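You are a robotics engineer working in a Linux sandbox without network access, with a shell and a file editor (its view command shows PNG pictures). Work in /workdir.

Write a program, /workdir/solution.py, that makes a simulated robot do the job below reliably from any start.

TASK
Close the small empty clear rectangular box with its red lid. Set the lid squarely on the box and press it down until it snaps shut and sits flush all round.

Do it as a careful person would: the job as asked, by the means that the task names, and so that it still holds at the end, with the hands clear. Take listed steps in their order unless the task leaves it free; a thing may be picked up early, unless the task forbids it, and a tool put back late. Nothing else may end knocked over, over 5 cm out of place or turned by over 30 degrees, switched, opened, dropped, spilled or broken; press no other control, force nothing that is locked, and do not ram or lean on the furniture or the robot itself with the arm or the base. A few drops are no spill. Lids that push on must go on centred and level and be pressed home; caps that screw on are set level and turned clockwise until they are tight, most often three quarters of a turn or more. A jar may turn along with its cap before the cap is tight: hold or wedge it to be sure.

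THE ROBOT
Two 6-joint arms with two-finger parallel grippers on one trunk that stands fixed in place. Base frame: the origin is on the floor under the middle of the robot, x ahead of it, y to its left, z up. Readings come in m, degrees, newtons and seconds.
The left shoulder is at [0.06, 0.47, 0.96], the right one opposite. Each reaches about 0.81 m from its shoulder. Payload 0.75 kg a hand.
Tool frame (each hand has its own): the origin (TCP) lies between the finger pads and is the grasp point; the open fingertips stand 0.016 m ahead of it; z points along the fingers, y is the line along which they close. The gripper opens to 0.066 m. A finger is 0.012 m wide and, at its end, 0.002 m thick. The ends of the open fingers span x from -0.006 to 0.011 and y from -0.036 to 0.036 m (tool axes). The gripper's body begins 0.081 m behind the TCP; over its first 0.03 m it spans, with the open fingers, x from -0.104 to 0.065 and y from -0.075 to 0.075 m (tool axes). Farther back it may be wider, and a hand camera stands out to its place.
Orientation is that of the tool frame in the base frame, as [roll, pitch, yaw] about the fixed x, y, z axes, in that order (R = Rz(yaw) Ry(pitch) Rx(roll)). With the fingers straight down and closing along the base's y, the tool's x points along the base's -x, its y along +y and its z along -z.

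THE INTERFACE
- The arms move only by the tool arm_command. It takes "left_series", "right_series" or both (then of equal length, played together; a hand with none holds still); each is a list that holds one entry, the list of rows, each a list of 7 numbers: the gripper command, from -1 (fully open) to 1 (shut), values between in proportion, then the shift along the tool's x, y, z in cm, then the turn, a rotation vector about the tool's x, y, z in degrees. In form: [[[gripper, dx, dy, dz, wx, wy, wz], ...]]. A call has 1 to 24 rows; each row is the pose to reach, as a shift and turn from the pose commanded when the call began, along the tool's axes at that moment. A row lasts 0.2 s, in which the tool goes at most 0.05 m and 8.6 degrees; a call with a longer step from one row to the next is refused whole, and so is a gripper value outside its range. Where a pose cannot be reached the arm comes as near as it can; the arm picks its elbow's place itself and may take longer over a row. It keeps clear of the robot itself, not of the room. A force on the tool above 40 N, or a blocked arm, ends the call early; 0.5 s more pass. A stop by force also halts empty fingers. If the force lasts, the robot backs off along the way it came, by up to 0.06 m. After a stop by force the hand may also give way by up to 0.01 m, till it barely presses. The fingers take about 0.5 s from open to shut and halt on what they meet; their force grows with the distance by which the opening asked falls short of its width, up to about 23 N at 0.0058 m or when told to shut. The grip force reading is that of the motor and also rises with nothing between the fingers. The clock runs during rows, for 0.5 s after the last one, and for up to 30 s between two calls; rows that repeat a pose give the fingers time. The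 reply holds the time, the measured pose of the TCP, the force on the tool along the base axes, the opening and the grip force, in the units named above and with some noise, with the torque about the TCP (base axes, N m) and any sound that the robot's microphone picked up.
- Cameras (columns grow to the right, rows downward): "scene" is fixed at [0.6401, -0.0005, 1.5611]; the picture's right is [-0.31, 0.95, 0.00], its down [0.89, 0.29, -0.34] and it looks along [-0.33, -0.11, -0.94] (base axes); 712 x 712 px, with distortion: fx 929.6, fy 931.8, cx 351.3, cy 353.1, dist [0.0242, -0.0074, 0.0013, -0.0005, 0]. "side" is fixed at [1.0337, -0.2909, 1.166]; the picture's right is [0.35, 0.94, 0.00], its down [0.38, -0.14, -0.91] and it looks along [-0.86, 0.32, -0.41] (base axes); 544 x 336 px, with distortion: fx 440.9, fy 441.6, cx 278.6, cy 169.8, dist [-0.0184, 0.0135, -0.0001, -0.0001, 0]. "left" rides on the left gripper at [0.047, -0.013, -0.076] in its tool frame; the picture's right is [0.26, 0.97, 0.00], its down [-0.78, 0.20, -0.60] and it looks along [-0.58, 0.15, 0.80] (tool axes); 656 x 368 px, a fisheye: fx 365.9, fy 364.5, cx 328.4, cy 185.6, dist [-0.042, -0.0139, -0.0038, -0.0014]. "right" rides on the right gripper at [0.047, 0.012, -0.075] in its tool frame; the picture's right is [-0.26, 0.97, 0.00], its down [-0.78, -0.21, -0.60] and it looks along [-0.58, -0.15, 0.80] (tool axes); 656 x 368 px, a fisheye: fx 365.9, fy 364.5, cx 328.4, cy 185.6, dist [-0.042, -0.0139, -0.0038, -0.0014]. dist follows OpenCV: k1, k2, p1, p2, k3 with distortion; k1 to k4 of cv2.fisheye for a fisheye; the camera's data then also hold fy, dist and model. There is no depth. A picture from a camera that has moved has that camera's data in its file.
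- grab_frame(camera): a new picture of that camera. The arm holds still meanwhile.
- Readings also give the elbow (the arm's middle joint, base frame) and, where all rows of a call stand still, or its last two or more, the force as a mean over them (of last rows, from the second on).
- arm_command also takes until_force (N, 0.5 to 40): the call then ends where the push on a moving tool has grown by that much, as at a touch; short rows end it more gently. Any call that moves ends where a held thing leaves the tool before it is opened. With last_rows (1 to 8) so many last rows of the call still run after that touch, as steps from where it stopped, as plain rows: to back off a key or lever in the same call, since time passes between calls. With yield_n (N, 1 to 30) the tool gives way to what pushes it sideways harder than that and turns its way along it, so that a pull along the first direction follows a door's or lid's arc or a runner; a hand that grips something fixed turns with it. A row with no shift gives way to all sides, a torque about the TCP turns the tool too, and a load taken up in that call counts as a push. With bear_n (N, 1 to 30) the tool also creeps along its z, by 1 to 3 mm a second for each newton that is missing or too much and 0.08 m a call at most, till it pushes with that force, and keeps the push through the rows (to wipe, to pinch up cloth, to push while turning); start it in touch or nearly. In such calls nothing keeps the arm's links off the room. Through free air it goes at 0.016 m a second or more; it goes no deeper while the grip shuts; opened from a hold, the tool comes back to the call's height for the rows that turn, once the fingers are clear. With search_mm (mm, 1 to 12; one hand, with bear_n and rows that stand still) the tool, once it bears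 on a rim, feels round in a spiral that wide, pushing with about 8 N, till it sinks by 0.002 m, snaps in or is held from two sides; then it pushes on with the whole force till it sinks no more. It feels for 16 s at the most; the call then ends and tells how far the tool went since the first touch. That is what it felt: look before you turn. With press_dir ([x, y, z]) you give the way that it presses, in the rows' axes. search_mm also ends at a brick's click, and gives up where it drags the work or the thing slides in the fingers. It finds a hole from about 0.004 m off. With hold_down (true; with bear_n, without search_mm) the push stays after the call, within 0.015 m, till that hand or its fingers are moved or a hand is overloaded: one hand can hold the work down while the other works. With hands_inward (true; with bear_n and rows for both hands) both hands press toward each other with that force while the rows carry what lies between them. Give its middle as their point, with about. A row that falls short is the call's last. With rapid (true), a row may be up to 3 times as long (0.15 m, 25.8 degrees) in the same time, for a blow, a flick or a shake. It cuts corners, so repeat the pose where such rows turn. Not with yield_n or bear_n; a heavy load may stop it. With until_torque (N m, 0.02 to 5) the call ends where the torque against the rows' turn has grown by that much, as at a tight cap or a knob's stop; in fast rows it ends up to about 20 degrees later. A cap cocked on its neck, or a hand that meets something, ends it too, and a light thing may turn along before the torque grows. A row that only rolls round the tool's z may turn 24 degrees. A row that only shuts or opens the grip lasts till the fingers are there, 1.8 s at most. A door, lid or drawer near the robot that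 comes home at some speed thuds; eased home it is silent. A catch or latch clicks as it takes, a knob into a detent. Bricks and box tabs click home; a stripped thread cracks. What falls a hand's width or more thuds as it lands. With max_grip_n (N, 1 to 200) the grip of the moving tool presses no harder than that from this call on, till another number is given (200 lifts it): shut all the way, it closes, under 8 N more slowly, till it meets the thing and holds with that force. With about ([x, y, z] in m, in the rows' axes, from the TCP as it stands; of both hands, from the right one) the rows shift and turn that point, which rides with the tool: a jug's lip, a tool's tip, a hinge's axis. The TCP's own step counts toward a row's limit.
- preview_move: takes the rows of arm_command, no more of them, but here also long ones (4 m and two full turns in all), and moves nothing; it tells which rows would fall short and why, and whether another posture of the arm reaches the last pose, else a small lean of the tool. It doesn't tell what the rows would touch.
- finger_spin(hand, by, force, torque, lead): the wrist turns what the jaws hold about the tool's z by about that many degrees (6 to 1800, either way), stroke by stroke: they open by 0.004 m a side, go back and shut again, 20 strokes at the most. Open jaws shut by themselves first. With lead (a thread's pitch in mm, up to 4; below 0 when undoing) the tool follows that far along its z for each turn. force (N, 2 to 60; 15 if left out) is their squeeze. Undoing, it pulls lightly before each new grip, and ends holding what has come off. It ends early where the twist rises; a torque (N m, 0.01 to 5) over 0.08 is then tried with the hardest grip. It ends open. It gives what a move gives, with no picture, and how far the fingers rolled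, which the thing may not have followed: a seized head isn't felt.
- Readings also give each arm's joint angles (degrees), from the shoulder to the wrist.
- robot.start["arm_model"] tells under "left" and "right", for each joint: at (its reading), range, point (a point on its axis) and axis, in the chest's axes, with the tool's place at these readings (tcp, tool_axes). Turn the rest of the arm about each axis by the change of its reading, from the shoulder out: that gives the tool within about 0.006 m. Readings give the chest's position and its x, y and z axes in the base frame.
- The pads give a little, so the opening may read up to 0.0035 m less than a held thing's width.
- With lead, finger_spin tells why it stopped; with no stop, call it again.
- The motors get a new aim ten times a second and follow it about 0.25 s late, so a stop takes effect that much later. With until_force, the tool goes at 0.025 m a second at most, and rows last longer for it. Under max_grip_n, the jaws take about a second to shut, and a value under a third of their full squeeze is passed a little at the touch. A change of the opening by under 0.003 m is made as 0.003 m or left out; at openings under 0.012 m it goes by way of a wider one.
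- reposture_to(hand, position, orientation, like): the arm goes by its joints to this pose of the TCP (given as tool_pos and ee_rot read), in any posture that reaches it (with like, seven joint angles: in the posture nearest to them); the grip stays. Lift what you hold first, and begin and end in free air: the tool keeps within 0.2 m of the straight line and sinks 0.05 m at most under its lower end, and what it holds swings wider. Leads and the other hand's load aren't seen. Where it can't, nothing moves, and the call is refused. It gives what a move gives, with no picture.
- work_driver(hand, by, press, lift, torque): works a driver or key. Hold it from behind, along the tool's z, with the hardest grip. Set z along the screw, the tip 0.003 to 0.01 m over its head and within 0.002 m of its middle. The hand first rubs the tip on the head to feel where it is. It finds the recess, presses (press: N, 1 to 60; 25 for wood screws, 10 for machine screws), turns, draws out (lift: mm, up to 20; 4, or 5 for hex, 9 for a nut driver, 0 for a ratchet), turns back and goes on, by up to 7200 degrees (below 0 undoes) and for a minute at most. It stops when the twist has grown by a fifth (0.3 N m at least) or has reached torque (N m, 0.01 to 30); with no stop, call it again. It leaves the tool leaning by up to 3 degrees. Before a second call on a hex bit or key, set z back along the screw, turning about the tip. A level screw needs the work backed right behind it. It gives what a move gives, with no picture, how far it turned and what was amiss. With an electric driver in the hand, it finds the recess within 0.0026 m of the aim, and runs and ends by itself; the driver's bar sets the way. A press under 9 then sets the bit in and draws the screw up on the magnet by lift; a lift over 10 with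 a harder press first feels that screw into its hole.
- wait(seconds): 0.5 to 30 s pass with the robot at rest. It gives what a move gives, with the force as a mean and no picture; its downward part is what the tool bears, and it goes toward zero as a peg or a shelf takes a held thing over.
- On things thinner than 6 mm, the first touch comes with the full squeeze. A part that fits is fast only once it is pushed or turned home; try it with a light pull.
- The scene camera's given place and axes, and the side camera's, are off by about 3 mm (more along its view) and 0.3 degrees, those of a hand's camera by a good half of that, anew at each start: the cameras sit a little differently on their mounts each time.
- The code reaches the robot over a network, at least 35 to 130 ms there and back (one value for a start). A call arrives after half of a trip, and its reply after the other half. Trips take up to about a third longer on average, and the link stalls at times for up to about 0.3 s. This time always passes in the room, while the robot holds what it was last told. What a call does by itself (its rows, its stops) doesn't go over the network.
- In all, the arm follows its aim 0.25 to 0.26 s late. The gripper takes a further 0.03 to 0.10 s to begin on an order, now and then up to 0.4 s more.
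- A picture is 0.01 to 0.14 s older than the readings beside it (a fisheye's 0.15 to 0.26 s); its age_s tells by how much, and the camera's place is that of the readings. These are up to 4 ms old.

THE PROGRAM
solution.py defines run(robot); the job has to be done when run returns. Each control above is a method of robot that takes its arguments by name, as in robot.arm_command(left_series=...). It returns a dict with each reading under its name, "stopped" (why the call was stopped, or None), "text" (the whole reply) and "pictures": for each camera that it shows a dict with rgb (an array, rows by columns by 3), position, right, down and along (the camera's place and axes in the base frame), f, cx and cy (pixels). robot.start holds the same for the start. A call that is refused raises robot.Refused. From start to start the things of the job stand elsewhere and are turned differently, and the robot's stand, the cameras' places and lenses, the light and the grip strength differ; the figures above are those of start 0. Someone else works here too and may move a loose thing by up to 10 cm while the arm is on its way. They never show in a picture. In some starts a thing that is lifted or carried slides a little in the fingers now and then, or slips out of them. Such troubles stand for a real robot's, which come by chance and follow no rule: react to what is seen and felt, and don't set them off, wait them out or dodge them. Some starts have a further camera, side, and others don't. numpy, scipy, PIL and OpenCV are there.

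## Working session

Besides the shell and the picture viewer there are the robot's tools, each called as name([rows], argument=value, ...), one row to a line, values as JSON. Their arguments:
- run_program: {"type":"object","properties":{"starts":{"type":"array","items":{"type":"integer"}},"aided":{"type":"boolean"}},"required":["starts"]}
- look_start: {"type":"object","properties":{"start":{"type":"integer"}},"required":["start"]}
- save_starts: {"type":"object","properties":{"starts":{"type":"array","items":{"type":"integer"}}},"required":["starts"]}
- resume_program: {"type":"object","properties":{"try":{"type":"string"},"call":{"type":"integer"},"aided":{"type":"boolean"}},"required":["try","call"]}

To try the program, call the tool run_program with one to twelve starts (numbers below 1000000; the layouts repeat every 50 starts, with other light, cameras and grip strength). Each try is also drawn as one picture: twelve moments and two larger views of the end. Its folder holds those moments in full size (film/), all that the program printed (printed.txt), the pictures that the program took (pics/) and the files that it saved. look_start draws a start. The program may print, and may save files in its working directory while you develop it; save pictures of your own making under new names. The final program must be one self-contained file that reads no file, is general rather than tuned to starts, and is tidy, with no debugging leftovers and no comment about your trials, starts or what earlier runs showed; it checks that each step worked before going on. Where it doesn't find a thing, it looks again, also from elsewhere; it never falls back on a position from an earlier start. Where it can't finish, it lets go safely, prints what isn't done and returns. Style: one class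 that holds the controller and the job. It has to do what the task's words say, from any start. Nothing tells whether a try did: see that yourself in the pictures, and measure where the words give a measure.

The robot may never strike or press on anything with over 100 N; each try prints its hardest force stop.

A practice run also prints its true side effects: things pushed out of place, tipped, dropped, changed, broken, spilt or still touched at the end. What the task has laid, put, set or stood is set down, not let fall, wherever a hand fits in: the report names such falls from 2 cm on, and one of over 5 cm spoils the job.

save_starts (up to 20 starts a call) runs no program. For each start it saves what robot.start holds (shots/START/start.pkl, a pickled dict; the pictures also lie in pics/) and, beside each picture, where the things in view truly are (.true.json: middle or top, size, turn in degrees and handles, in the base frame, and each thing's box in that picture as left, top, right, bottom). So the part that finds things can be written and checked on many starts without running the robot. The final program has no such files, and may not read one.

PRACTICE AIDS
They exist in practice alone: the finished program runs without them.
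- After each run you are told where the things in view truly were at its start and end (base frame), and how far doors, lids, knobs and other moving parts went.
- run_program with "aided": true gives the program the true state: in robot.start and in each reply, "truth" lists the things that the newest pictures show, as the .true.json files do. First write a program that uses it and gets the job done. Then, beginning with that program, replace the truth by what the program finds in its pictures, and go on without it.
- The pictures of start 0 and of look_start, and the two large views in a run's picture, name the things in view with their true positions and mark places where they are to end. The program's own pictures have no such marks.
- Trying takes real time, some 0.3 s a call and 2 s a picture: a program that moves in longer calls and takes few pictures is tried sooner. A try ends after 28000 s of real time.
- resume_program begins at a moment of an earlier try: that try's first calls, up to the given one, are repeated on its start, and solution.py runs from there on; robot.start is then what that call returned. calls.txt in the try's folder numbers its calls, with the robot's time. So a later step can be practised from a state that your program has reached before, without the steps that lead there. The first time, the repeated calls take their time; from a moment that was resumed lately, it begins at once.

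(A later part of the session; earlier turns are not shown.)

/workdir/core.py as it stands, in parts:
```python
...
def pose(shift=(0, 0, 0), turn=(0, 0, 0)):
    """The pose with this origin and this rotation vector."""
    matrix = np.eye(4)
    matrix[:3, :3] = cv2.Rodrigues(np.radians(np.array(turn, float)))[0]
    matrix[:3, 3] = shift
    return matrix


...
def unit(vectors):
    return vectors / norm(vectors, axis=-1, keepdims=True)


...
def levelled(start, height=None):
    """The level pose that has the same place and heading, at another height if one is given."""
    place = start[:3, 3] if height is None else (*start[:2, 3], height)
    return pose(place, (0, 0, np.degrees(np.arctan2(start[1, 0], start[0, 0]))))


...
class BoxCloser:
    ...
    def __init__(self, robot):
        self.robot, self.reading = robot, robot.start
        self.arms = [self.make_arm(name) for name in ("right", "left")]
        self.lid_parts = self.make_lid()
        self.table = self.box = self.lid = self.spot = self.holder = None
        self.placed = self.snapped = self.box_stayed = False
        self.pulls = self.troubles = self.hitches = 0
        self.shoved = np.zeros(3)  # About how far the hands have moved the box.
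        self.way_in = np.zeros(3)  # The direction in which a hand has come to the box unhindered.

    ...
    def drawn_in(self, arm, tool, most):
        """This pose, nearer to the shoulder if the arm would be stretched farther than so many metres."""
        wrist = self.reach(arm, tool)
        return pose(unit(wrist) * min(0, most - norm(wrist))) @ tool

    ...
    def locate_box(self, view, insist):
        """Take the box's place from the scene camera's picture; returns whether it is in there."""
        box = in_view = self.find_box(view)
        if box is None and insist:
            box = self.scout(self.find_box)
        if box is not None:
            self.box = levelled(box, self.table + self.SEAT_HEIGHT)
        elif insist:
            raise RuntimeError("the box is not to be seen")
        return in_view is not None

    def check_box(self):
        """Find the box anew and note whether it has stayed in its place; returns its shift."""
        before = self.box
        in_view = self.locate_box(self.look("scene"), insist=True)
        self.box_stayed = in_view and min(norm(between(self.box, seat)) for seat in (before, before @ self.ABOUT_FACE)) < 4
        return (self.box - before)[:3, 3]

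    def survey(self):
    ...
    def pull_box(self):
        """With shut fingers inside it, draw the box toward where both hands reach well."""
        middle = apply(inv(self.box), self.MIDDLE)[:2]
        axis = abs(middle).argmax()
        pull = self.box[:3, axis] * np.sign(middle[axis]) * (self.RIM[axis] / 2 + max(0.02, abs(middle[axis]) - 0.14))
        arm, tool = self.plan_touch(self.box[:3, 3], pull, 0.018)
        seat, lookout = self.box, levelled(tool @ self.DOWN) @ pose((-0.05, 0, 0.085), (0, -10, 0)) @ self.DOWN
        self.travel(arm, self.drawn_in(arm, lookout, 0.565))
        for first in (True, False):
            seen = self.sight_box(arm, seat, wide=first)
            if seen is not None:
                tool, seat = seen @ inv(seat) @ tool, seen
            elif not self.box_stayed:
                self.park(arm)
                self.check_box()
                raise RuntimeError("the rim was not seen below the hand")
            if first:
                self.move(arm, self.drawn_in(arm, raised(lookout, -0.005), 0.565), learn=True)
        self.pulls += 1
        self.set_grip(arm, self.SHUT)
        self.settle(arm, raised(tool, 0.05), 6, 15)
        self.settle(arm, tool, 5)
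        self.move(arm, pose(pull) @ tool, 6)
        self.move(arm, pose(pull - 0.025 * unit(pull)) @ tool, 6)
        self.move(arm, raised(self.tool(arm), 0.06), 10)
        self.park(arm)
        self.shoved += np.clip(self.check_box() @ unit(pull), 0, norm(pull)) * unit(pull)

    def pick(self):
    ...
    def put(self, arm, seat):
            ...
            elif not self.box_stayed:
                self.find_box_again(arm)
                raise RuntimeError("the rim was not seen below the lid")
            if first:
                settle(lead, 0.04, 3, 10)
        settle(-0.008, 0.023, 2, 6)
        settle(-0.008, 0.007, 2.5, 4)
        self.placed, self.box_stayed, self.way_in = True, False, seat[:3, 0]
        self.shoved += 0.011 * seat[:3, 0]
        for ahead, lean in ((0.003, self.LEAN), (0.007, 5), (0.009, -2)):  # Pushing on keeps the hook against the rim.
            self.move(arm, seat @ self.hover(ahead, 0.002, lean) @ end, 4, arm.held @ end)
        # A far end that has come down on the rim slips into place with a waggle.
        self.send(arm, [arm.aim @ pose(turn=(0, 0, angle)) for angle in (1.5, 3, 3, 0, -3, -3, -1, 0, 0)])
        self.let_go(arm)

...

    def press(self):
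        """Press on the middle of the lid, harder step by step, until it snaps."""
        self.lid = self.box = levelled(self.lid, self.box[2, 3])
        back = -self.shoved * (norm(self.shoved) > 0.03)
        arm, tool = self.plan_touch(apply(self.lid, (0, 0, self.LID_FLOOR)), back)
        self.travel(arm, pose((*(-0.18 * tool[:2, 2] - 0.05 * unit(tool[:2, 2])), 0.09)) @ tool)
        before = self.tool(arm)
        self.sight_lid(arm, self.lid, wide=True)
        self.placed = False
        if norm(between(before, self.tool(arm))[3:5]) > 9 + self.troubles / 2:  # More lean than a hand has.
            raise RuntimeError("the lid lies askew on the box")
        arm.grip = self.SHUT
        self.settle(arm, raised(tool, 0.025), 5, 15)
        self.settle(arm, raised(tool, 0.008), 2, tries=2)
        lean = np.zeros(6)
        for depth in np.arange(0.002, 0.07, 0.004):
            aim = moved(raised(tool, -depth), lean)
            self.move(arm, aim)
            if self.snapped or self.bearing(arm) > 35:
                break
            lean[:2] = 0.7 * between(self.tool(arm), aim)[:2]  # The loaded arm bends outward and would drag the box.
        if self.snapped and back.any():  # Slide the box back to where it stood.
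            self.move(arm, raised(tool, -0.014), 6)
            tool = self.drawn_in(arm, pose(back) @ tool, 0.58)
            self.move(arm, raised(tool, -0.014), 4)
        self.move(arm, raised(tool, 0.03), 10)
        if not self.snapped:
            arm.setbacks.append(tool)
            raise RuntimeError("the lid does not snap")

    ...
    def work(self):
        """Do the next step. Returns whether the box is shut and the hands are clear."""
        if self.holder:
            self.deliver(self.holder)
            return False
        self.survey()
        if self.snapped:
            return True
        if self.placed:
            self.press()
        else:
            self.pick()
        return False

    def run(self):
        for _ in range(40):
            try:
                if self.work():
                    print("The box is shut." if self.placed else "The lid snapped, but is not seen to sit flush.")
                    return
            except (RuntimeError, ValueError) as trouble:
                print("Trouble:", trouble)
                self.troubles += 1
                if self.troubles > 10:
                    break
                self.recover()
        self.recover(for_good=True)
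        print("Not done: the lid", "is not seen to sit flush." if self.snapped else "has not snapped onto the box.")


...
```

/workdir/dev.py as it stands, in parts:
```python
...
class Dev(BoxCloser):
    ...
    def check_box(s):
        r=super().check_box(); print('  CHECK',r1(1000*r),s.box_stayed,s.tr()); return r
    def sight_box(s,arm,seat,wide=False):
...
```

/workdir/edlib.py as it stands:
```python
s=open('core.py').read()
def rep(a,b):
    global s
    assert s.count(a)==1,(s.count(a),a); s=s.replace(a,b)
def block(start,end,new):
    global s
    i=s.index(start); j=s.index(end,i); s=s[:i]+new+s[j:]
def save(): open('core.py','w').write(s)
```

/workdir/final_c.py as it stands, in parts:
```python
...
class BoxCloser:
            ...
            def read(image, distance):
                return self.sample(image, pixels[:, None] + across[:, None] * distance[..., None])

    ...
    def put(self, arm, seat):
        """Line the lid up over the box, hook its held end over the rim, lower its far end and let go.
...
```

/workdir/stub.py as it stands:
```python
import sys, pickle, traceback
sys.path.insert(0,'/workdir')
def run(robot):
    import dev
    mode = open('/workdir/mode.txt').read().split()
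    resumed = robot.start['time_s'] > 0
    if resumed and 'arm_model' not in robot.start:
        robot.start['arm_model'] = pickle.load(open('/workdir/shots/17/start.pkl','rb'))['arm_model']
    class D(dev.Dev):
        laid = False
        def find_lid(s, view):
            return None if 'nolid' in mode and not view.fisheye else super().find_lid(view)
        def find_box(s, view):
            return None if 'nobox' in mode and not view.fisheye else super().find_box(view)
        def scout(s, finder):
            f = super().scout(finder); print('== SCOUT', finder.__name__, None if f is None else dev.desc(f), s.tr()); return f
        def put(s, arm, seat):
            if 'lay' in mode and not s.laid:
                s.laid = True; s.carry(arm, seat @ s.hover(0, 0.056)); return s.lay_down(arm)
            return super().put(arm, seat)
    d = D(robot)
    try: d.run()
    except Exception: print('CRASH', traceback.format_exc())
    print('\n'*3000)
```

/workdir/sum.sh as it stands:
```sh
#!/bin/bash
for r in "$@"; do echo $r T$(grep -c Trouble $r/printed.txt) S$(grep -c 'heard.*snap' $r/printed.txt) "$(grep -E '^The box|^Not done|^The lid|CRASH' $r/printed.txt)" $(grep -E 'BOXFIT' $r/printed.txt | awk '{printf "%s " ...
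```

```bash
cd /workdir && cp core.py core_v18.py && cat > e10.py <<'EOF'
from edlib import *
rep("""        self.table = self.box = self.lid = self.spot = self.holder = None
        self.placed = self.snapped = self.box_stayed = False
        self.pulls = self.troubles = self.hitches = 0
        self.shoved = np.zeros(3)  # About how far the hands have moved the box.
""","""        self.table = self.box = self.lid = self.holder = None
        self.spot = self.stand = None  # Where the lid and the box were first seen.
        self.placed = self.snapped = self.box_stayed = False
        self.pulls = self.puts = self.slides = self.troubles = self.hitches = 0
""")
rep("""            self.box = levelled(box, self.table + self.SEAT_HEIGHT)
        elif insist:""","""            self.box = levelled(box, self.table + self.SEAT_HEIGHT)
            self.stand = self.box if self.stand is None else self.stand
        elif insist:""")
rep("""has stayed in its place; returns its shift.""","""has stayed in its place.""")
rep("""        return (self.box - before)[:3, 3]
""","")
rep("""        self.shoved += np.clip(self.check_box() @ unit(pull), 0, norm(pull)) * unit(pull)
""","""        self.check_box()
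""")
rep("""        self.shoved += 0.011 * seat[:3, 0]
""","""        self.puts += 1
""")
rep("""    def press(self):
        \"\"\"Press on the middle of the lid, harder step by step, until it snaps.\"\"\"
        self.lid = self.box = levelled(self.lid, self.box[2, 3])
        back = -self.shoved * (norm(self.shoved) > 0.03)
""","""    def way_back(self, tolerance=0.025):
        \"\"\"The way from the covered box to where it stood, if the hands have moved it from there; else no way.\"\"\"
        way = (self.stand - self.lid)[:3, 3] * [1, 1, 0]
        return way * (self.placed and (self.pulls > 0 or self.puts > 2) and norm(way) > tolerance)

    def press(self):
        \"\"\"Press on the middle of the lid, harder step by step, until it snaps.\"\"\"
        self.lid = self.box = levelled(self.lid, self.box[2, 3])
        back = self.way_back()
        self.slides += self.snapped
""")
rep("""            tool = self.drawn_in(arm, pose(back) @ tool, 0.58)
""","""            tool = self.drawn_in(arm, pose(back + 0.012 * unit(back)) @ tool, 0.58)  # The arm trails its aim.
""")
rep("""        if self.snapped:
            return True
""","""        if self.snapped and (self.slides > 2 or not self.way_back().any()):
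            return True
""")
rep("""                    print("The box is shut." if self.placed else "The lid snapped, but is not seen to sit flush.")
""","""                    print("The box is shut." if self.placed else "The lid snapped, but is not seen to sit flush.")
                    if self.way_back(0.045).any():
                        print("Not done: the box is not back where it stood.")
""")
save()
EOF
python e10.py && sed -i "s/r=super().check_box(); print('  CHECK',r1(1000\*r),s.box_stayed,s.tr()); return r/b=s.box; super().check_box(); print('  CHECK',r1(1000*(s.box-b)[:3,3]),s.box_stayed,s.tr())/" dev.py && grep -n CHECK dev.py && grep -n 'shoved\|check_box' core.py; cp stub.py solution.py
```

```text
52:        b=s.box; super().check_box(); print('  CHECK',r1(1000*(s.box-b)[:3,3]),s.box_stayed,s.tr())
731:    def check_box(self):
878:                self.check_box()
890:        self.check_box()
942:                self.check_box()
```

run_program(starts=[1114,464,591,691], aided=true)

```text
start 1114: the program ran to its end; ended at 171 s after 102 calls; force stops 0; side effects: none; picture: runs/088_start1114/film.png
truly, at the start (base frame, m): sample box middle [0.336, 0.082, 0.75], turned -13.0 degrees; lid middle [0.35, -0.1, 0.738], turned 180.0 degrees; kitchen scale tare button middle [0.559, -0.17, 0.739], slid to -0.0 (shut 0.0, open 0.002); sanding block middle [0.6, -0.265, 0.735], turned -178.0 degrees; rubber stamp middle [0.575, -0.345, 0.759], turned 180.0 degrees
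truly, at the end (base frame, m): sample box middle [0.4, 0.017, 0.75], turned -12.0 degrees; rubber stamp middle [0.575, -0.345, 0.759], turned 180.0 degrees; ink pad middle [0.605, -0.445, 0.728], turned -90.0 degrees; sanding block middle [0.6, -0.265, 0.735], turned -178.0 degrees
truly, parts that move: kitchen scale tare button slides from 0 (shut) to 2 (open) mm: -0 at the start, -0 to -0 on the way, -0 at the end

start 464: the program ran to its end; ended at 182 s after 104 calls; force stops 0; side effects: none; picture: runs/088_start464/film.png
truly, at the start (base frame, m): sample box middle [0.336, 0.082, 0.75], turned -13.0 degrees; lid middle [0.35, -0.1, 0.738], turned 180.0 degrees; kitchen scale tare button middle [0.559, -0.17, 0.739], slid to -0.0 (shut 0.0, open 0.002); sanding block middle [0.6, -0.265, 0.735], turned -178.0 degrees; kitchen scale middle [0.645, -0.115, 0.729], turned -90.0 degrees; rubber stamp middle [0.575, -0.345, 0.759], turned 180.0 degrees
truly, at the end (base frame, m): sample box middle [0.336, 0.067, 0.75], turned -12.0 degrees; rubber stamp middle [0.575, -0.345, 0.759], turned 180.0 degrees; ink pad middle [0.605, -0.445, 0.728], turned -90.0 degrees; sanding block middle [0.6, -0.265, 0.735], turned -178.0 degrees
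truly, parts that move: kitchen scale tare button slides from 0 (shut) to 2 (open) mm: -0 at the start, -0 to -0 on the way, -0 at the end

start 591: the program ran to its end; ended at 142 s after 81 calls; force stops 0; side effects: none; picture: runs/088_start591/film.png
truly, at the start (base frame, m): sample box middle [0.588, 0.098, 0.75], turned -134.0 degrees; lid middle [0.53, -0.177, 0.738], turned -135.0 degrees; storage box middle [0.493, 0.416, 0.788], turned -129.0 degrees
truly, at the end (base frame, m): sample box middle [0.595, 0.097, 0.75], turned -134.0 degrees; storage box middle [0.493, 0.416, 0.788], turned -129.0 degrees; plastic dish middle [0.399, 0.724, 0.739], turned -135.0 degrees; cord lock middle [0.397, 0.781, 0.73], turned 65.0 degrees
truly, parts that move: kitchen scale tare button slides from 0 (shut) to 2 (open) mm: -0 at the start, -0 to -0 on the way, -0 at the end

start 691: the program ran to its end; ended at 181 s after 104 calls; force stops 0; side effects: none; picture: runs/088_start691/film.png
truly, at the start (base frame, m): sample box middle [0.588, 0.098, 0.75], turned -134.0 degrees; lid middle [0.53, -0.177, 0.738], turned -135.0 degrees; storage box middle [0.493, 0.416, 0.788], turned -129.0 degrees
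truly, at the end (base frame, m): sample box middle [0.591, 0.086, 0.75], turned -128.0 degrees; storage box middle [0.493, 0.416, 0.788], turned -129.0 degrees; plastic dish middle [0.399, 0.724, 0.739], turned -135.0 degrees
truly, parts that move: kitchen scale tare button slides from 0 (shut) to 2 (open) mm: -0 at the start, -0 to -0 on the way, -0 at the end
```

```bash
cd /workdir && cp final_c.py solution.py; R=$(ls -d runs/* | tail -4); ./sum.sh $R; for r in $R; do echo "-- $r"; grep -vE '^\s*$' $r/printed.txt | grep -E 'CHECK|Trouble|== press|snap|Not done' | cut -c1-110; grep -vE '^\s*$' $r/printed.txt | awk '/heard: snap/,0' | grep ' err ' | grep -oE '^ *[0-9]+ . err \[[^]]*\]|F \[[^]]*\]|box \[.*t[0-9]+ lid' | tr '\n' ' ' | sed 's/ lid */\n/g' | head -14 | cut -c1-200; echo; done
```

```text
runs/088_start1114 T1 S1 The box is shut. 1.00 0.96 lid [0.4, 0.017, 0.779] 168.0 t0
runs/088_start464 T0 S1 The box is shut. 0.97 0.90 lid [0.336, 0.067, 0.779] 168.0 t0
runs/088_start591 T0 S1 The box is shut. 0.93 0.89 lid [0.595, 0.097, 0.779] -134.0 t0
runs/088_start691 T1 S1 The box is shut. 0.77 0.90 lid [0.591, 0.086, 0.779] -128.0 t0
-- runs/088_start1114
  CHECK [ 49.5 -70.9   0. ] False  box [0.387, 0.01, 0.75] -13.0 t0 lid [0.35, -0.1, 0.738] 180.0 t0
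Trouble: the rim was not seen below the hand
== press call 82 t 134.9
   !! 98 heard: snap
    98 r err [ 9.5 12.  35.2  3.4 -2.4 -0. ] F [0.9, 2.3, 29.2] box [0.4, 0.017, 0.75] -12.0 t0
99 r err [ 1.9 -2.4 -0.7 -0.1  0.  -0.5] F [-1.6, -2.8, -7.3] box [0.4, 0.017, 0.75] -12.0 t0
100 r err [ 1.  -1.8 -1.  -0.4  0.2 -0.2] F [-1.0, -2.8, -8.2] box [0.4, 0.017, 0.75] -12.0 t0
101 r err [-1.7 -2.4  3.6  0.8 -1.  -0.1] F [13.2, 2.4, 1.9] 

-- runs/088_start464
  CHECK [ 38.4 -10.8   0. ] False  box [0.375, 0.071, 0.75] -11.0 t0 lid [0.35, -0.1, 0.738] 180.0 t0
== press call 87 t 149.7
   !! 98 heard: snap
    98 l err [ 5.3 -6.  16.3 -1.6 -1.2  0.1] F [-2.8, 3.1, 18.4] box [0.389, 0.064, 0.75] -11.0 t0
99 l err [ 2.9 -3.7 11.9 -1.2 -0.8  0.1] F [-5.7, 8.2, 11.8] box [0.39, 0.062, 0.75] -11.0 t0
100 l err [ 7.5 -4.6 12.9 -1.5 -1.3  0.1] F [11.8, -12.3, 1.0] box [0.337, 0.067, 0.75] -12.0 t0
101 l err [-0.   2.3 -0.8  0.1  0.1  0.2] F [0.0, -0.1, -10.0] box [0.336, 0.067, 0.75] -12.0 t0
102 l err [-0.2  0.2 -2.6 -0.1  0.1  0.2] F [0.5, 0.3, -9.8] box [0.336, 0.067, 0.75] -12.0 t0
103 l err [-0.6  2.   0.9 -1.  -0.7  0.1] F [12.5, -2.1, 3.1] 

-- runs/088_start591
  CHECK [-36.6 -34.6   0. ] False  box [0.551, 0.064, 0.75] -134.0 t0 lid [0.53, -0.177, 0.738] -135.0 t0
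== press call 64 t 108.9
   !! 75 heard: snap
    75 l err [ 5.5 -6.6 16.6 -1.8 -1.8 -0.2] F [12.5, -11.3, 14.5] box [0.566, 0.066, 0.75] -134.0 t0
76 l err [ 2.5 -2.9 12.9 -0.9 -0.9 -0.3] F [-17.7, 13.3, 10.1] box [0.566, 0.066, 0.75] -134.0 t0
77 l err [-0.4 -8.1 12.4 -1.3 -0.9 -0.2] F [-19.0, 9.8, 9.3] box [0.596, 0.096, 0.75] -134.0 t0
78 l err [-2.8  0.8 -4.5 -0.   0.4 -0.4] F [3.7, -3.0, -8.1] box [0.595, 0.097, 0.75] -134.0 t0
79 l err [-2.   1.7 -3.7  0.1  0.6 -0.3] F [1.2, -1.1, -8.9] box [0.595, 0.097, 0.75] -134.0 t0
80 l err [-2.1  0.6  4.1 -0.8 -1.5 -0.3] F [12.0, -1.8, 1.6] 

-- runs/088_start691
  CHECK [-40.1 -33.1   0. ] False  box [0.548, 0.066, 0.75] -130.0 t0 lid [0.53, -0.177, 0.738] -135.0 t0
Trouble: the right arm was stopped: stopped in row 9 (right hand): the held thing left the tool; the commanded
== press call 82 t 140.8
   !! 98 heard: snap
    98 l err [ 9.1 -6.7 29.9 -1.8 -2.7 -0.2] F [4.5, -2.3, 22.2] box [0.556, 0.075, 0.75] -129.0 t0
99 l err [ 6.1 -5.4 14.7 -0.9 -1.6 -0.1] F [-9.9, 9.4, 10.0] box [0.56, 0.072, 0.75] -129.0 t0
100 l err [ 1.9 -9.1 14.2 -1.  -1.2 -0.1] F [-21.0, 10.1, 10.1] box [0.591, 0.085, 0.75] -128.0 t0
101 l err [ 1.6 -0.3 -0.7 -0.2 -0.1  0.1] F [0.0, -1.1, -7.8] box [0.591, 0.086, 0.75] -128.0 t0
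102 l err [1.4 1.7 0.3 0.  0.  0.4] F [9.6, -6.4, -4.9] box [0.591, 0.086, 0.75] -128.0 t0
103 l err [-2.   2.3  1.8 -0.1 -1.5  0.3] F [12.6, -1.4, 1.1] 
```

```bash
cd /workdir && cmp solution.py final_c.py; python - <<'EOF'
s=open('stub.py').read()
if "'home' in mode" not in s:
    s=s.replace("        def put(s, arm, seat):\n","        def press(s):\n            if 'home' in mode: s.puts = 5\n            return super().press()\n        def put(s, arm, seat):\n")
    open('stub.py','w').write(s)
EOF
cat > slidelog.sh <<'EOF'
#!/bin/bash
./sum.sh "$@"
for r in "$@"; do echo "-- $r"; grep -vE '^\s*$' $r/printed.txt | grep -E 'CHECK|Trouble|Not done' | cut -c1-100; grep -vE '^\s*$' $r/printed.txt | awk '/heard: snap/,0' | grep -E ' err |== press' | sed -E 's/ q \[.*lag \[[^]]*\]//; s/ lid \[.*//; s/err \[[^]]*\]//' | uniq -f2 | head -14 | cut -c1-90; done
EOF
chmod +x slidelog.sh; echo home > mode.txt; cp stub.py solution.py
```

```text
(no output)
```

run_program(starts=[1114,1214,1264,1141,1191,541], aided=true)

```text
start 1114: the program ran to its end; ended at 175 s after 98 calls; force stops 0; side effects: none; picture: runs/089_start1114/film.png
truly, at the start (base frame, m): sample box middle [0.336, 0.082, 0.75], turned -13.0 degrees; lid middle [0.35, -0.1, 0.738], turned 180.0 degrees; kitchen scale tare button middle [0.559, -0.17, 0.739], slid to -0.0 (shut 0.0, open 0.002); sanding block middle [0.6, -0.265, 0.735], turned -178.0 degrees; rubber stamp middle [0.575, -0.345, 0.759], turned 180.0 degrees
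truly, at the end (base frame, m): sample box middle [0.354, 0.074, 0.75], turned -11.0 degrees; rubber stamp middle [0.575, -0.345, 0.759], turned 180.0 degrees; ink pad middle [0.605, -0.445, 0.728], turned -90.0 degrees; sanding block middle [0.6, -0.265, 0.735], turned -178.0 degrees
truly, parts that move: kitchen scale tare button slides from 0 (shut) to 2 (open) mm: -0 at the start, -0 to -0 on the way, -0 at the end

start 1214: the program ran to its end; ended at 180 s after 102 calls; force stops 0; side effects: none; picture: runs/089_start1214/film.png
truly, at the start (base frame, m): sample box middle [0.336, 0.082, 0.75], turned -13.0 degrees; lid middle [0.35, -0.1, 0.738], turned 180.0 degrees; kitchen scale tare button middle [0.559, -0.17, 0.739], slid to -0.0 (shut 0.0, open 0.002); sanding block middle [0.6, -0.265, 0.735], turned -178.0 degrees; rubber stamp middle [0.575, -0.345, 0.759], turned 180.0 degrees; kitchen scale middle [0.645, -0.115, 0.729], turned -90.0 degrees; ink pad middle [0.605, -0.445, 0.728], turned -90.0 degrees; marker pen middle [0.73, -0.285, 0.729], turned -100.0 degrees
truly, at the end (base frame, m): sample box middle [0.345, 0.069, 0.75], turned -15.0 degrees; rubber stamp middle [0.575, -0.345, 0.759], turned 180.0 degrees; ink pad middle [0.605, -0.445, 0.728], turned -90.0 degrees; sanding block middle [0.6, -0.265, 0.735], turned -178.0 degrees
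truly, parts that move: kitchen scale tare button slides from 0 (shut) to 2 (open) mm: -0 at the start, -0 to -0 on the way, -0 at the end

start 1264: the program ran to its end; ended at 178 s after 102 calls; force stops 0; side effects: none; picture: runs/089_start1264/film.png
truly, at the start (base frame, m): sample box middle [0.336, 0.082, 0.75], turned -13.0 degrees; lid middle [0.35, -0.1, 0.738], turned 180.0 degrees; kitchen scale tare button middle [0.559, -0.17, 0.739], slid to -0.0 (shut 0.0, open 0.002); sanding block middle [0.6, -0.265, 0.735], turned -178.0 degrees; kitchen scale middle [0.645, -0.115, 0.729], turned -90.0 degrees; rubber stamp middle [0.575, -0.345, 0.759], turned 180.0 degrees
truly, at the end (base frame, m): sample box middle [0.332, 0.082, 0.75], turned -18.0 degrees; rubber stamp middle [0.575, -0.345, 0.759], turned 180.0 degrees; ink pad middle [0.605, -0.445, 0.728], turned -90.0 degrees; lid middle [0.332, 0.082, 0.779], turned 162.0 degrees; sanding block middle [0.6, -0.265, 0.735], turned -178.0 degrees
truly, parts that move: kitchen scale tare button slides from 0 (shut) to 2 (open) mm: -0 at the start, -0 to -0 on the way, -0 at the end

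start 1141: the program ran to its end; ended at 150 s after 86 calls; force stops 0; side effects: none; picture: runs/089_start1141/film.png
truly, at the start (base frame, m): sample box middle [0.588, 0.098, 0.75], turned -134.0 degrees; lid middle [0.53, -0.177, 0.738], turned -135.0 degrees; storage box middle [0.493, 0.416, 0.788], turned -129.0 degrees; kitchen scale tare button middle [0.728, -0.078, 0.739], slid to -0.0 (shut 0.0, open 0.002); kitchen scale middle [0.75, 0.021, 0.729], turned -45.0 degrees
truly, at the end (base frame, m): sample box middle [0.589, 0.088, 0.75], turned -131.0 degrees; storage box middle [0.493, 0.416, 0.788], turned -129.0 degrees; plastic dish middle [0.399, 0.724, 0.739], turned -135.0 degrees
truly, parts that move: kitchen scale tare button slides from 0 (shut) to 2 (open) mm: -0 at the start, -0 to -0 on the way, -0 at the end; black cord lock plunger slides from 0 (shut) to 3 (open) mm: -0 at the start, -0 to -0 on the way, -0 at the end

start 1191: the program ran to its end; ended at 142 s after 78 calls; force stops 0; side effects: none; picture: runs/089_start1191/film.png
truly, at the start (base frame, m): sample box middle [0.588, 0.098, 0.75], turned -134.0 degrees; storage box middle [0.493, 0.416, 0.788], turned -129.0 degrees; lid middle [0.53, -0.177, 0.738], turned -135.0 degrees
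truly, at the end (base frame, m): sample box middle [0.592, 0.092, 0.75], turned -133.0 degrees; storage box middle [0.493, 0.416, 0.788], turned -129.0 degrees; plastic dish middle [0.399, 0.724, 0.739], turned -135.0 degrees
truly, parts that move: black cord lock plunger slides from 0 (shut) to 3 (open) mm: -0 at the start, -0 to -0 on the way, -0 at the end; kitchen scale tare button slides from 0 (shut) to 2 (open) mm: -0 at the start, -0 to -0 on the way, -0 at the end

start 541: the program ran to its end; ended at 139 s after 78 calls; force stops 0; side effects: none; picture: runs/089_start541/film.png
truly, at the start (base frame, m): sample box middle [0.588, 0.098, 0.75], turned -134.0 degrees; lid middle [0.53, -0.177, 0.738], turned -135.0 degrees; storage box middle [0.493, 0.416, 0.788], turned -129.0 degrees
truly, at the end (base frame, m): sample box middle [0.59, 0.085, 0.75], turned -127.0 degrees; storage box middle [0.493, 0.416, 0.788], turned -129.0 degrees; plastic dish middle [0.399, 0.724, 0.739], turned -135.0 degrees
truly, parts that move: kitchen scale tare button slides from 0 (shut) to 2 (open) mm: -0 at the start, -0 to -0 on the way, -0 at the end
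```

```bash
cd /workdir && cp final_c.py solution.py; echo normal > mode.txt; ./slidelog.sh runs/089_*
```

```text
runs/089_start1114 T0 S1 The box is shut. 1.00 0.96 lid [0.354, 0.074, 0.779] 169.0 t0
runs/089_start1141 T1 S1 The box is shut. 0.83 0.87 lid [0.589, 0.088, 0.779] -131.0 t0
runs/089_start1191 T0 S1 The box is shut. 0.92 0.95 lid [0.592, 0.092, 0.779] -133.0 t0
runs/089_start1214 T0 S1 The box is shut. 0.86 0.81 lid [0.345, 0.069, 0.779] 165.0 t0
runs/089_start1264 T0 S1 The box is shut. 0.96 0.89 lid [0.332, 0.082, 0.779] 162.0 t0
runs/089_start541 T0 S1 The box is shut. 0.98 0.90 lid [0.59, 0.085, 0.779] -127.0 t0
-- runs/089_start1114
  CHECK [ 39.6 -10.8   0. ] False  box [0.375, 0.071, 0.75] -12.0 t0 lid [0.35, -0.1, 0.738] 180.0 t
    92 l   box [0.39, 0.067, 0.75] -11.0 t0
    93 l   box [0.393, 0.064, 0.75] -11.0 t0
    94 l   box [0.354, 0.073, 0.75] -11.0 t0
    95 l   box [0.354, 0.074, 0.75] -11.0 t0
-- runs/089_start1141
  CHECK [-0. -0.  0.] True  box [0.588, 0.098, 0.75] -134.0 t0 lid [0.53, -0.177, 0.738] -135.0 t0
Trouble: the rim was not seen below the hand
  CHECK [-37.3 -35.2   0. ] False  box [0.551, 0.063, 0.75] -131.0 t0 lid [0.53, -0.177, 0.738] -135
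    80 l   box [0.562, 0.064, 0.75] -132.0 t0
    81 l   box [0.563, 0.064, 0.75] -132.0 t0
    82 l   box [0.59, 0.087, 0.75] -132.0 t0
    83 l   box [0.589, 0.088, 0.75] -131.0 t0
-- runs/089_start1191
  CHECK [-31.3 -34.6   0. ] False  box [0.556, 0.064, 0.75] -136.0 t0 lid [0.53, -0.177, 0.738] -135
    72 l   box [0.569, 0.068, 0.75] -134.0 t0
    74 l   box [0.592, 0.091, 0.75] -134.0 t0
    75 l   box [0.592, 0.092, 0.75] -133.0 t0
-- runs/089_start1214
  CHECK [38.8 -7.7  0. ] False  box [0.375, 0.074, 0.75] -13.0 t0 lid [0.35, -0.1, 0.738] 180.0 t0
    96 l   box [0.387, 0.067, 0.75] -13.0 t0
    97 l   box [0.389, 0.064, 0.75] -12.0 t0
    98 l   box [0.345, 0.069, 0.75] -14.0 t0
    99 l   box [0.345, 0.069, 0.75] -15.0 t0
-- runs/089_start1264
  CHECK [ 40.1 -24.6   0. ] False  box [0.376, 0.057, 0.75] -18.0 t0 lid [0.35, -0.1, 0.738] 180.0 t
    96 l   box [0.39, 0.051, 0.75] -18.0 t0
    97 l   box [0.392, 0.049, 0.75] -18.0 t0
    98 l   box [0.333, 0.082, 0.75] -18.0 t0
    99 l   box [0.332, 0.082, 0.75] -18.0 t0
-- runs/089_start541
  CHECK [-45.7 -37.4   0. ] False  box [0.544, 0.06, 0.75] -129.0 t0 lid [0.53, -0.177, 0.738] -135.
    72 l   box [0.553, 0.068, 0.75] -129.0 t0
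    73 l   box [0.556, 0.067, 0.75] -128.0 t0
    74 l   box [0.591, 0.083, 0.75] -127.0 t0
    75 l   box [0.59, 0.085, 0.75] -127.0 t0
```

```bash
cd /workdir && ls && cat mode.txt && cat stub.py && wc -l core.py && diff final_c.py core.py
```

```text
__pycache__
box.py
core.py
core_new.py
core_v1.py
core_v10.py
core_v11.py
core_v12.py
core_v13.py
core_v14.py
core_v15.py
core_v16.py
core_v17.py
core_v18.py
core_v2.py
core_v3.py
core_v4.py
core_v5.py
core_v6.py
core_v7.py
core_v8.py
core_v9.py
crop.py
ctl.py
dev.py
e1.py
e10.py
e2.py
e3.py
e4.py
e5.py
e6.py
e7.py
e8.py
e9.py
e_a.py
e_b.py
e_c.py
e_d.py
ed1.py
ed10.py
ed11.py
ed12.py
ed13.py
ed14.py
ed15.py
ed16.py
ed17.py
ed18.py
ed2.py
ed3.py
ed4.py
ed5.py
ed6.py
ed7.py
ed8.py
ed9.py
edlib.py
eye.py
final_a.py
final_b.py
final_c.py
lib.py
mode.txt
mont.py
ob.py
ob2.py
ol.py
ol2.py
os1.py
ov.py
p1.txt
p2.txt
part.sh
pics
probe.py
probe2.py
probe3.py
rim.py
runs
shots
show.sh
sides.png
slidelog.sh
solution.py
solution_v0.py
st1.py
st2.py
start0
stub.py
sum.sh
summ.py
t1.py
t10.py
t11.py
t12.py
t2.py
t20.py
t21.py
t22.py
t23.py
t24.py
t25.py
t26.py
t3.py
t30.py
t31.py
t32.py
t33.py
t34.py
t4.py
t40.py
t41.py
t42.py
t43.py
t44.py
t45.py
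t46.py
t47.py
t48.py
t49.py
t5.py
t50.py
t6.py
t7.py
t8.py
t9.py
v
v.png
vis.py
x1.py
x2.py
normal
import sys, pickle, traceback
sys.path.insert(0,'/workdir')
def run(robot):
    import dev
    mode = open('/workdir/mode.txt').read().split()
    resumed = robot.start['time_s'] > 0
    if resumed and 'arm_model' not in robot.start:
        robot.start['arm_model'] = pickle.load(open('/workdir/shots/17/start.pkl','rb'))['arm_model']
    class D(dev.Dev):
        laid = False
        def find_lid(s, view):
            return None if 'nolid' in mode and not view.fisheye else super().find_lid(view)
        def find_box(s, view):
            return None if 'nobox' in mode and not view.fisheye else super().find_box(view)
        def scout(s, finder):
            f = super().scout(finder); print('== SCOUT', finder.__name__, None if f is None else dev.desc(f), s.tr()); return f
        def press(s):
            if 'home' in mode: s.puts = 5
            return super().press()
        def put(s, arm, seat):
            if 'lay' in mode and not s.laid:
                s.laid = True; s.carry(arm, seat @ s.hover(0, 0.056)); return s.lay_down(arm)
            return super().put(arm, seat)
    d = D(robot)
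    try: d.run()
    except Exception: print('CRASH', traceback.format_exc())
    print('\n'*3000)
1080 core.py
101c101,102
<         self.table = self.box = self.lid = self.spot = self.holder = None
---
>         self.table = self.box = self.lid = self.holder = None
>         self.spot = self.stand = None  # Where the lid and the box were first seen.
103,104c104
<         self.pulls = self.troubles = self.hitches = 0
<         self.shoved = np.zeros(3)  # About how far the hands have moved the box.
---
>         self.pulls = self.puts = self.slides = self.troubles = self.hitches = 0
725a726
>             self.stand = self.box if self.stand is None else self.stand
731c732
<         """Find the box anew and note whether it has stayed in its place; returns its shift."""
---
>         """Find the box anew and note whether it has stayed in its place."""
735d735
<         return (self.box - before)[:3, 3]
890c890
<         self.shoved += np.clip(self.check_box() @ unit(pull), 0, norm(pull)) * unit(pull)
---
>         self.check_box()
971c971
<         self.shoved += 0.011 * seat[:3, 0]
---
>         self.puts += 1
992a993,997
>     def way_back(self, tolerance=0.025):
>         """The way from the covered box to where it stood, if the hands have moved it from there; else no way."""
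>         way = (self.stand - self.lid)[:3, 3] * [1, 1, 0]
>         return way * (self.placed and (self.pulls > 0 or self.puts > 2) and norm(way) > tolerance)
> 
996c1001,1002
<         back = -self.shoved * (norm(self.shoved) > 0.03)
---
>         back = self.way_back()
>         self.slides += self.snapped
1016c1022
<             tool = self.drawn_in(arm, pose(back) @ tool, 0.58)
---
>             tool = self.drawn_in(arm, pose(back + 0.012 * unit(back)) @ tool, 0.58)  # The arm trails its aim.
1047c1053
<         if self.snapped:
---
>         if self.snapped and (self.slides > 2 or not self.way_back().any()):
1059a1066,1067
>                     if self.way_back(0.045).any():
>                         print("Not done: the box is not back where it stood.")
```

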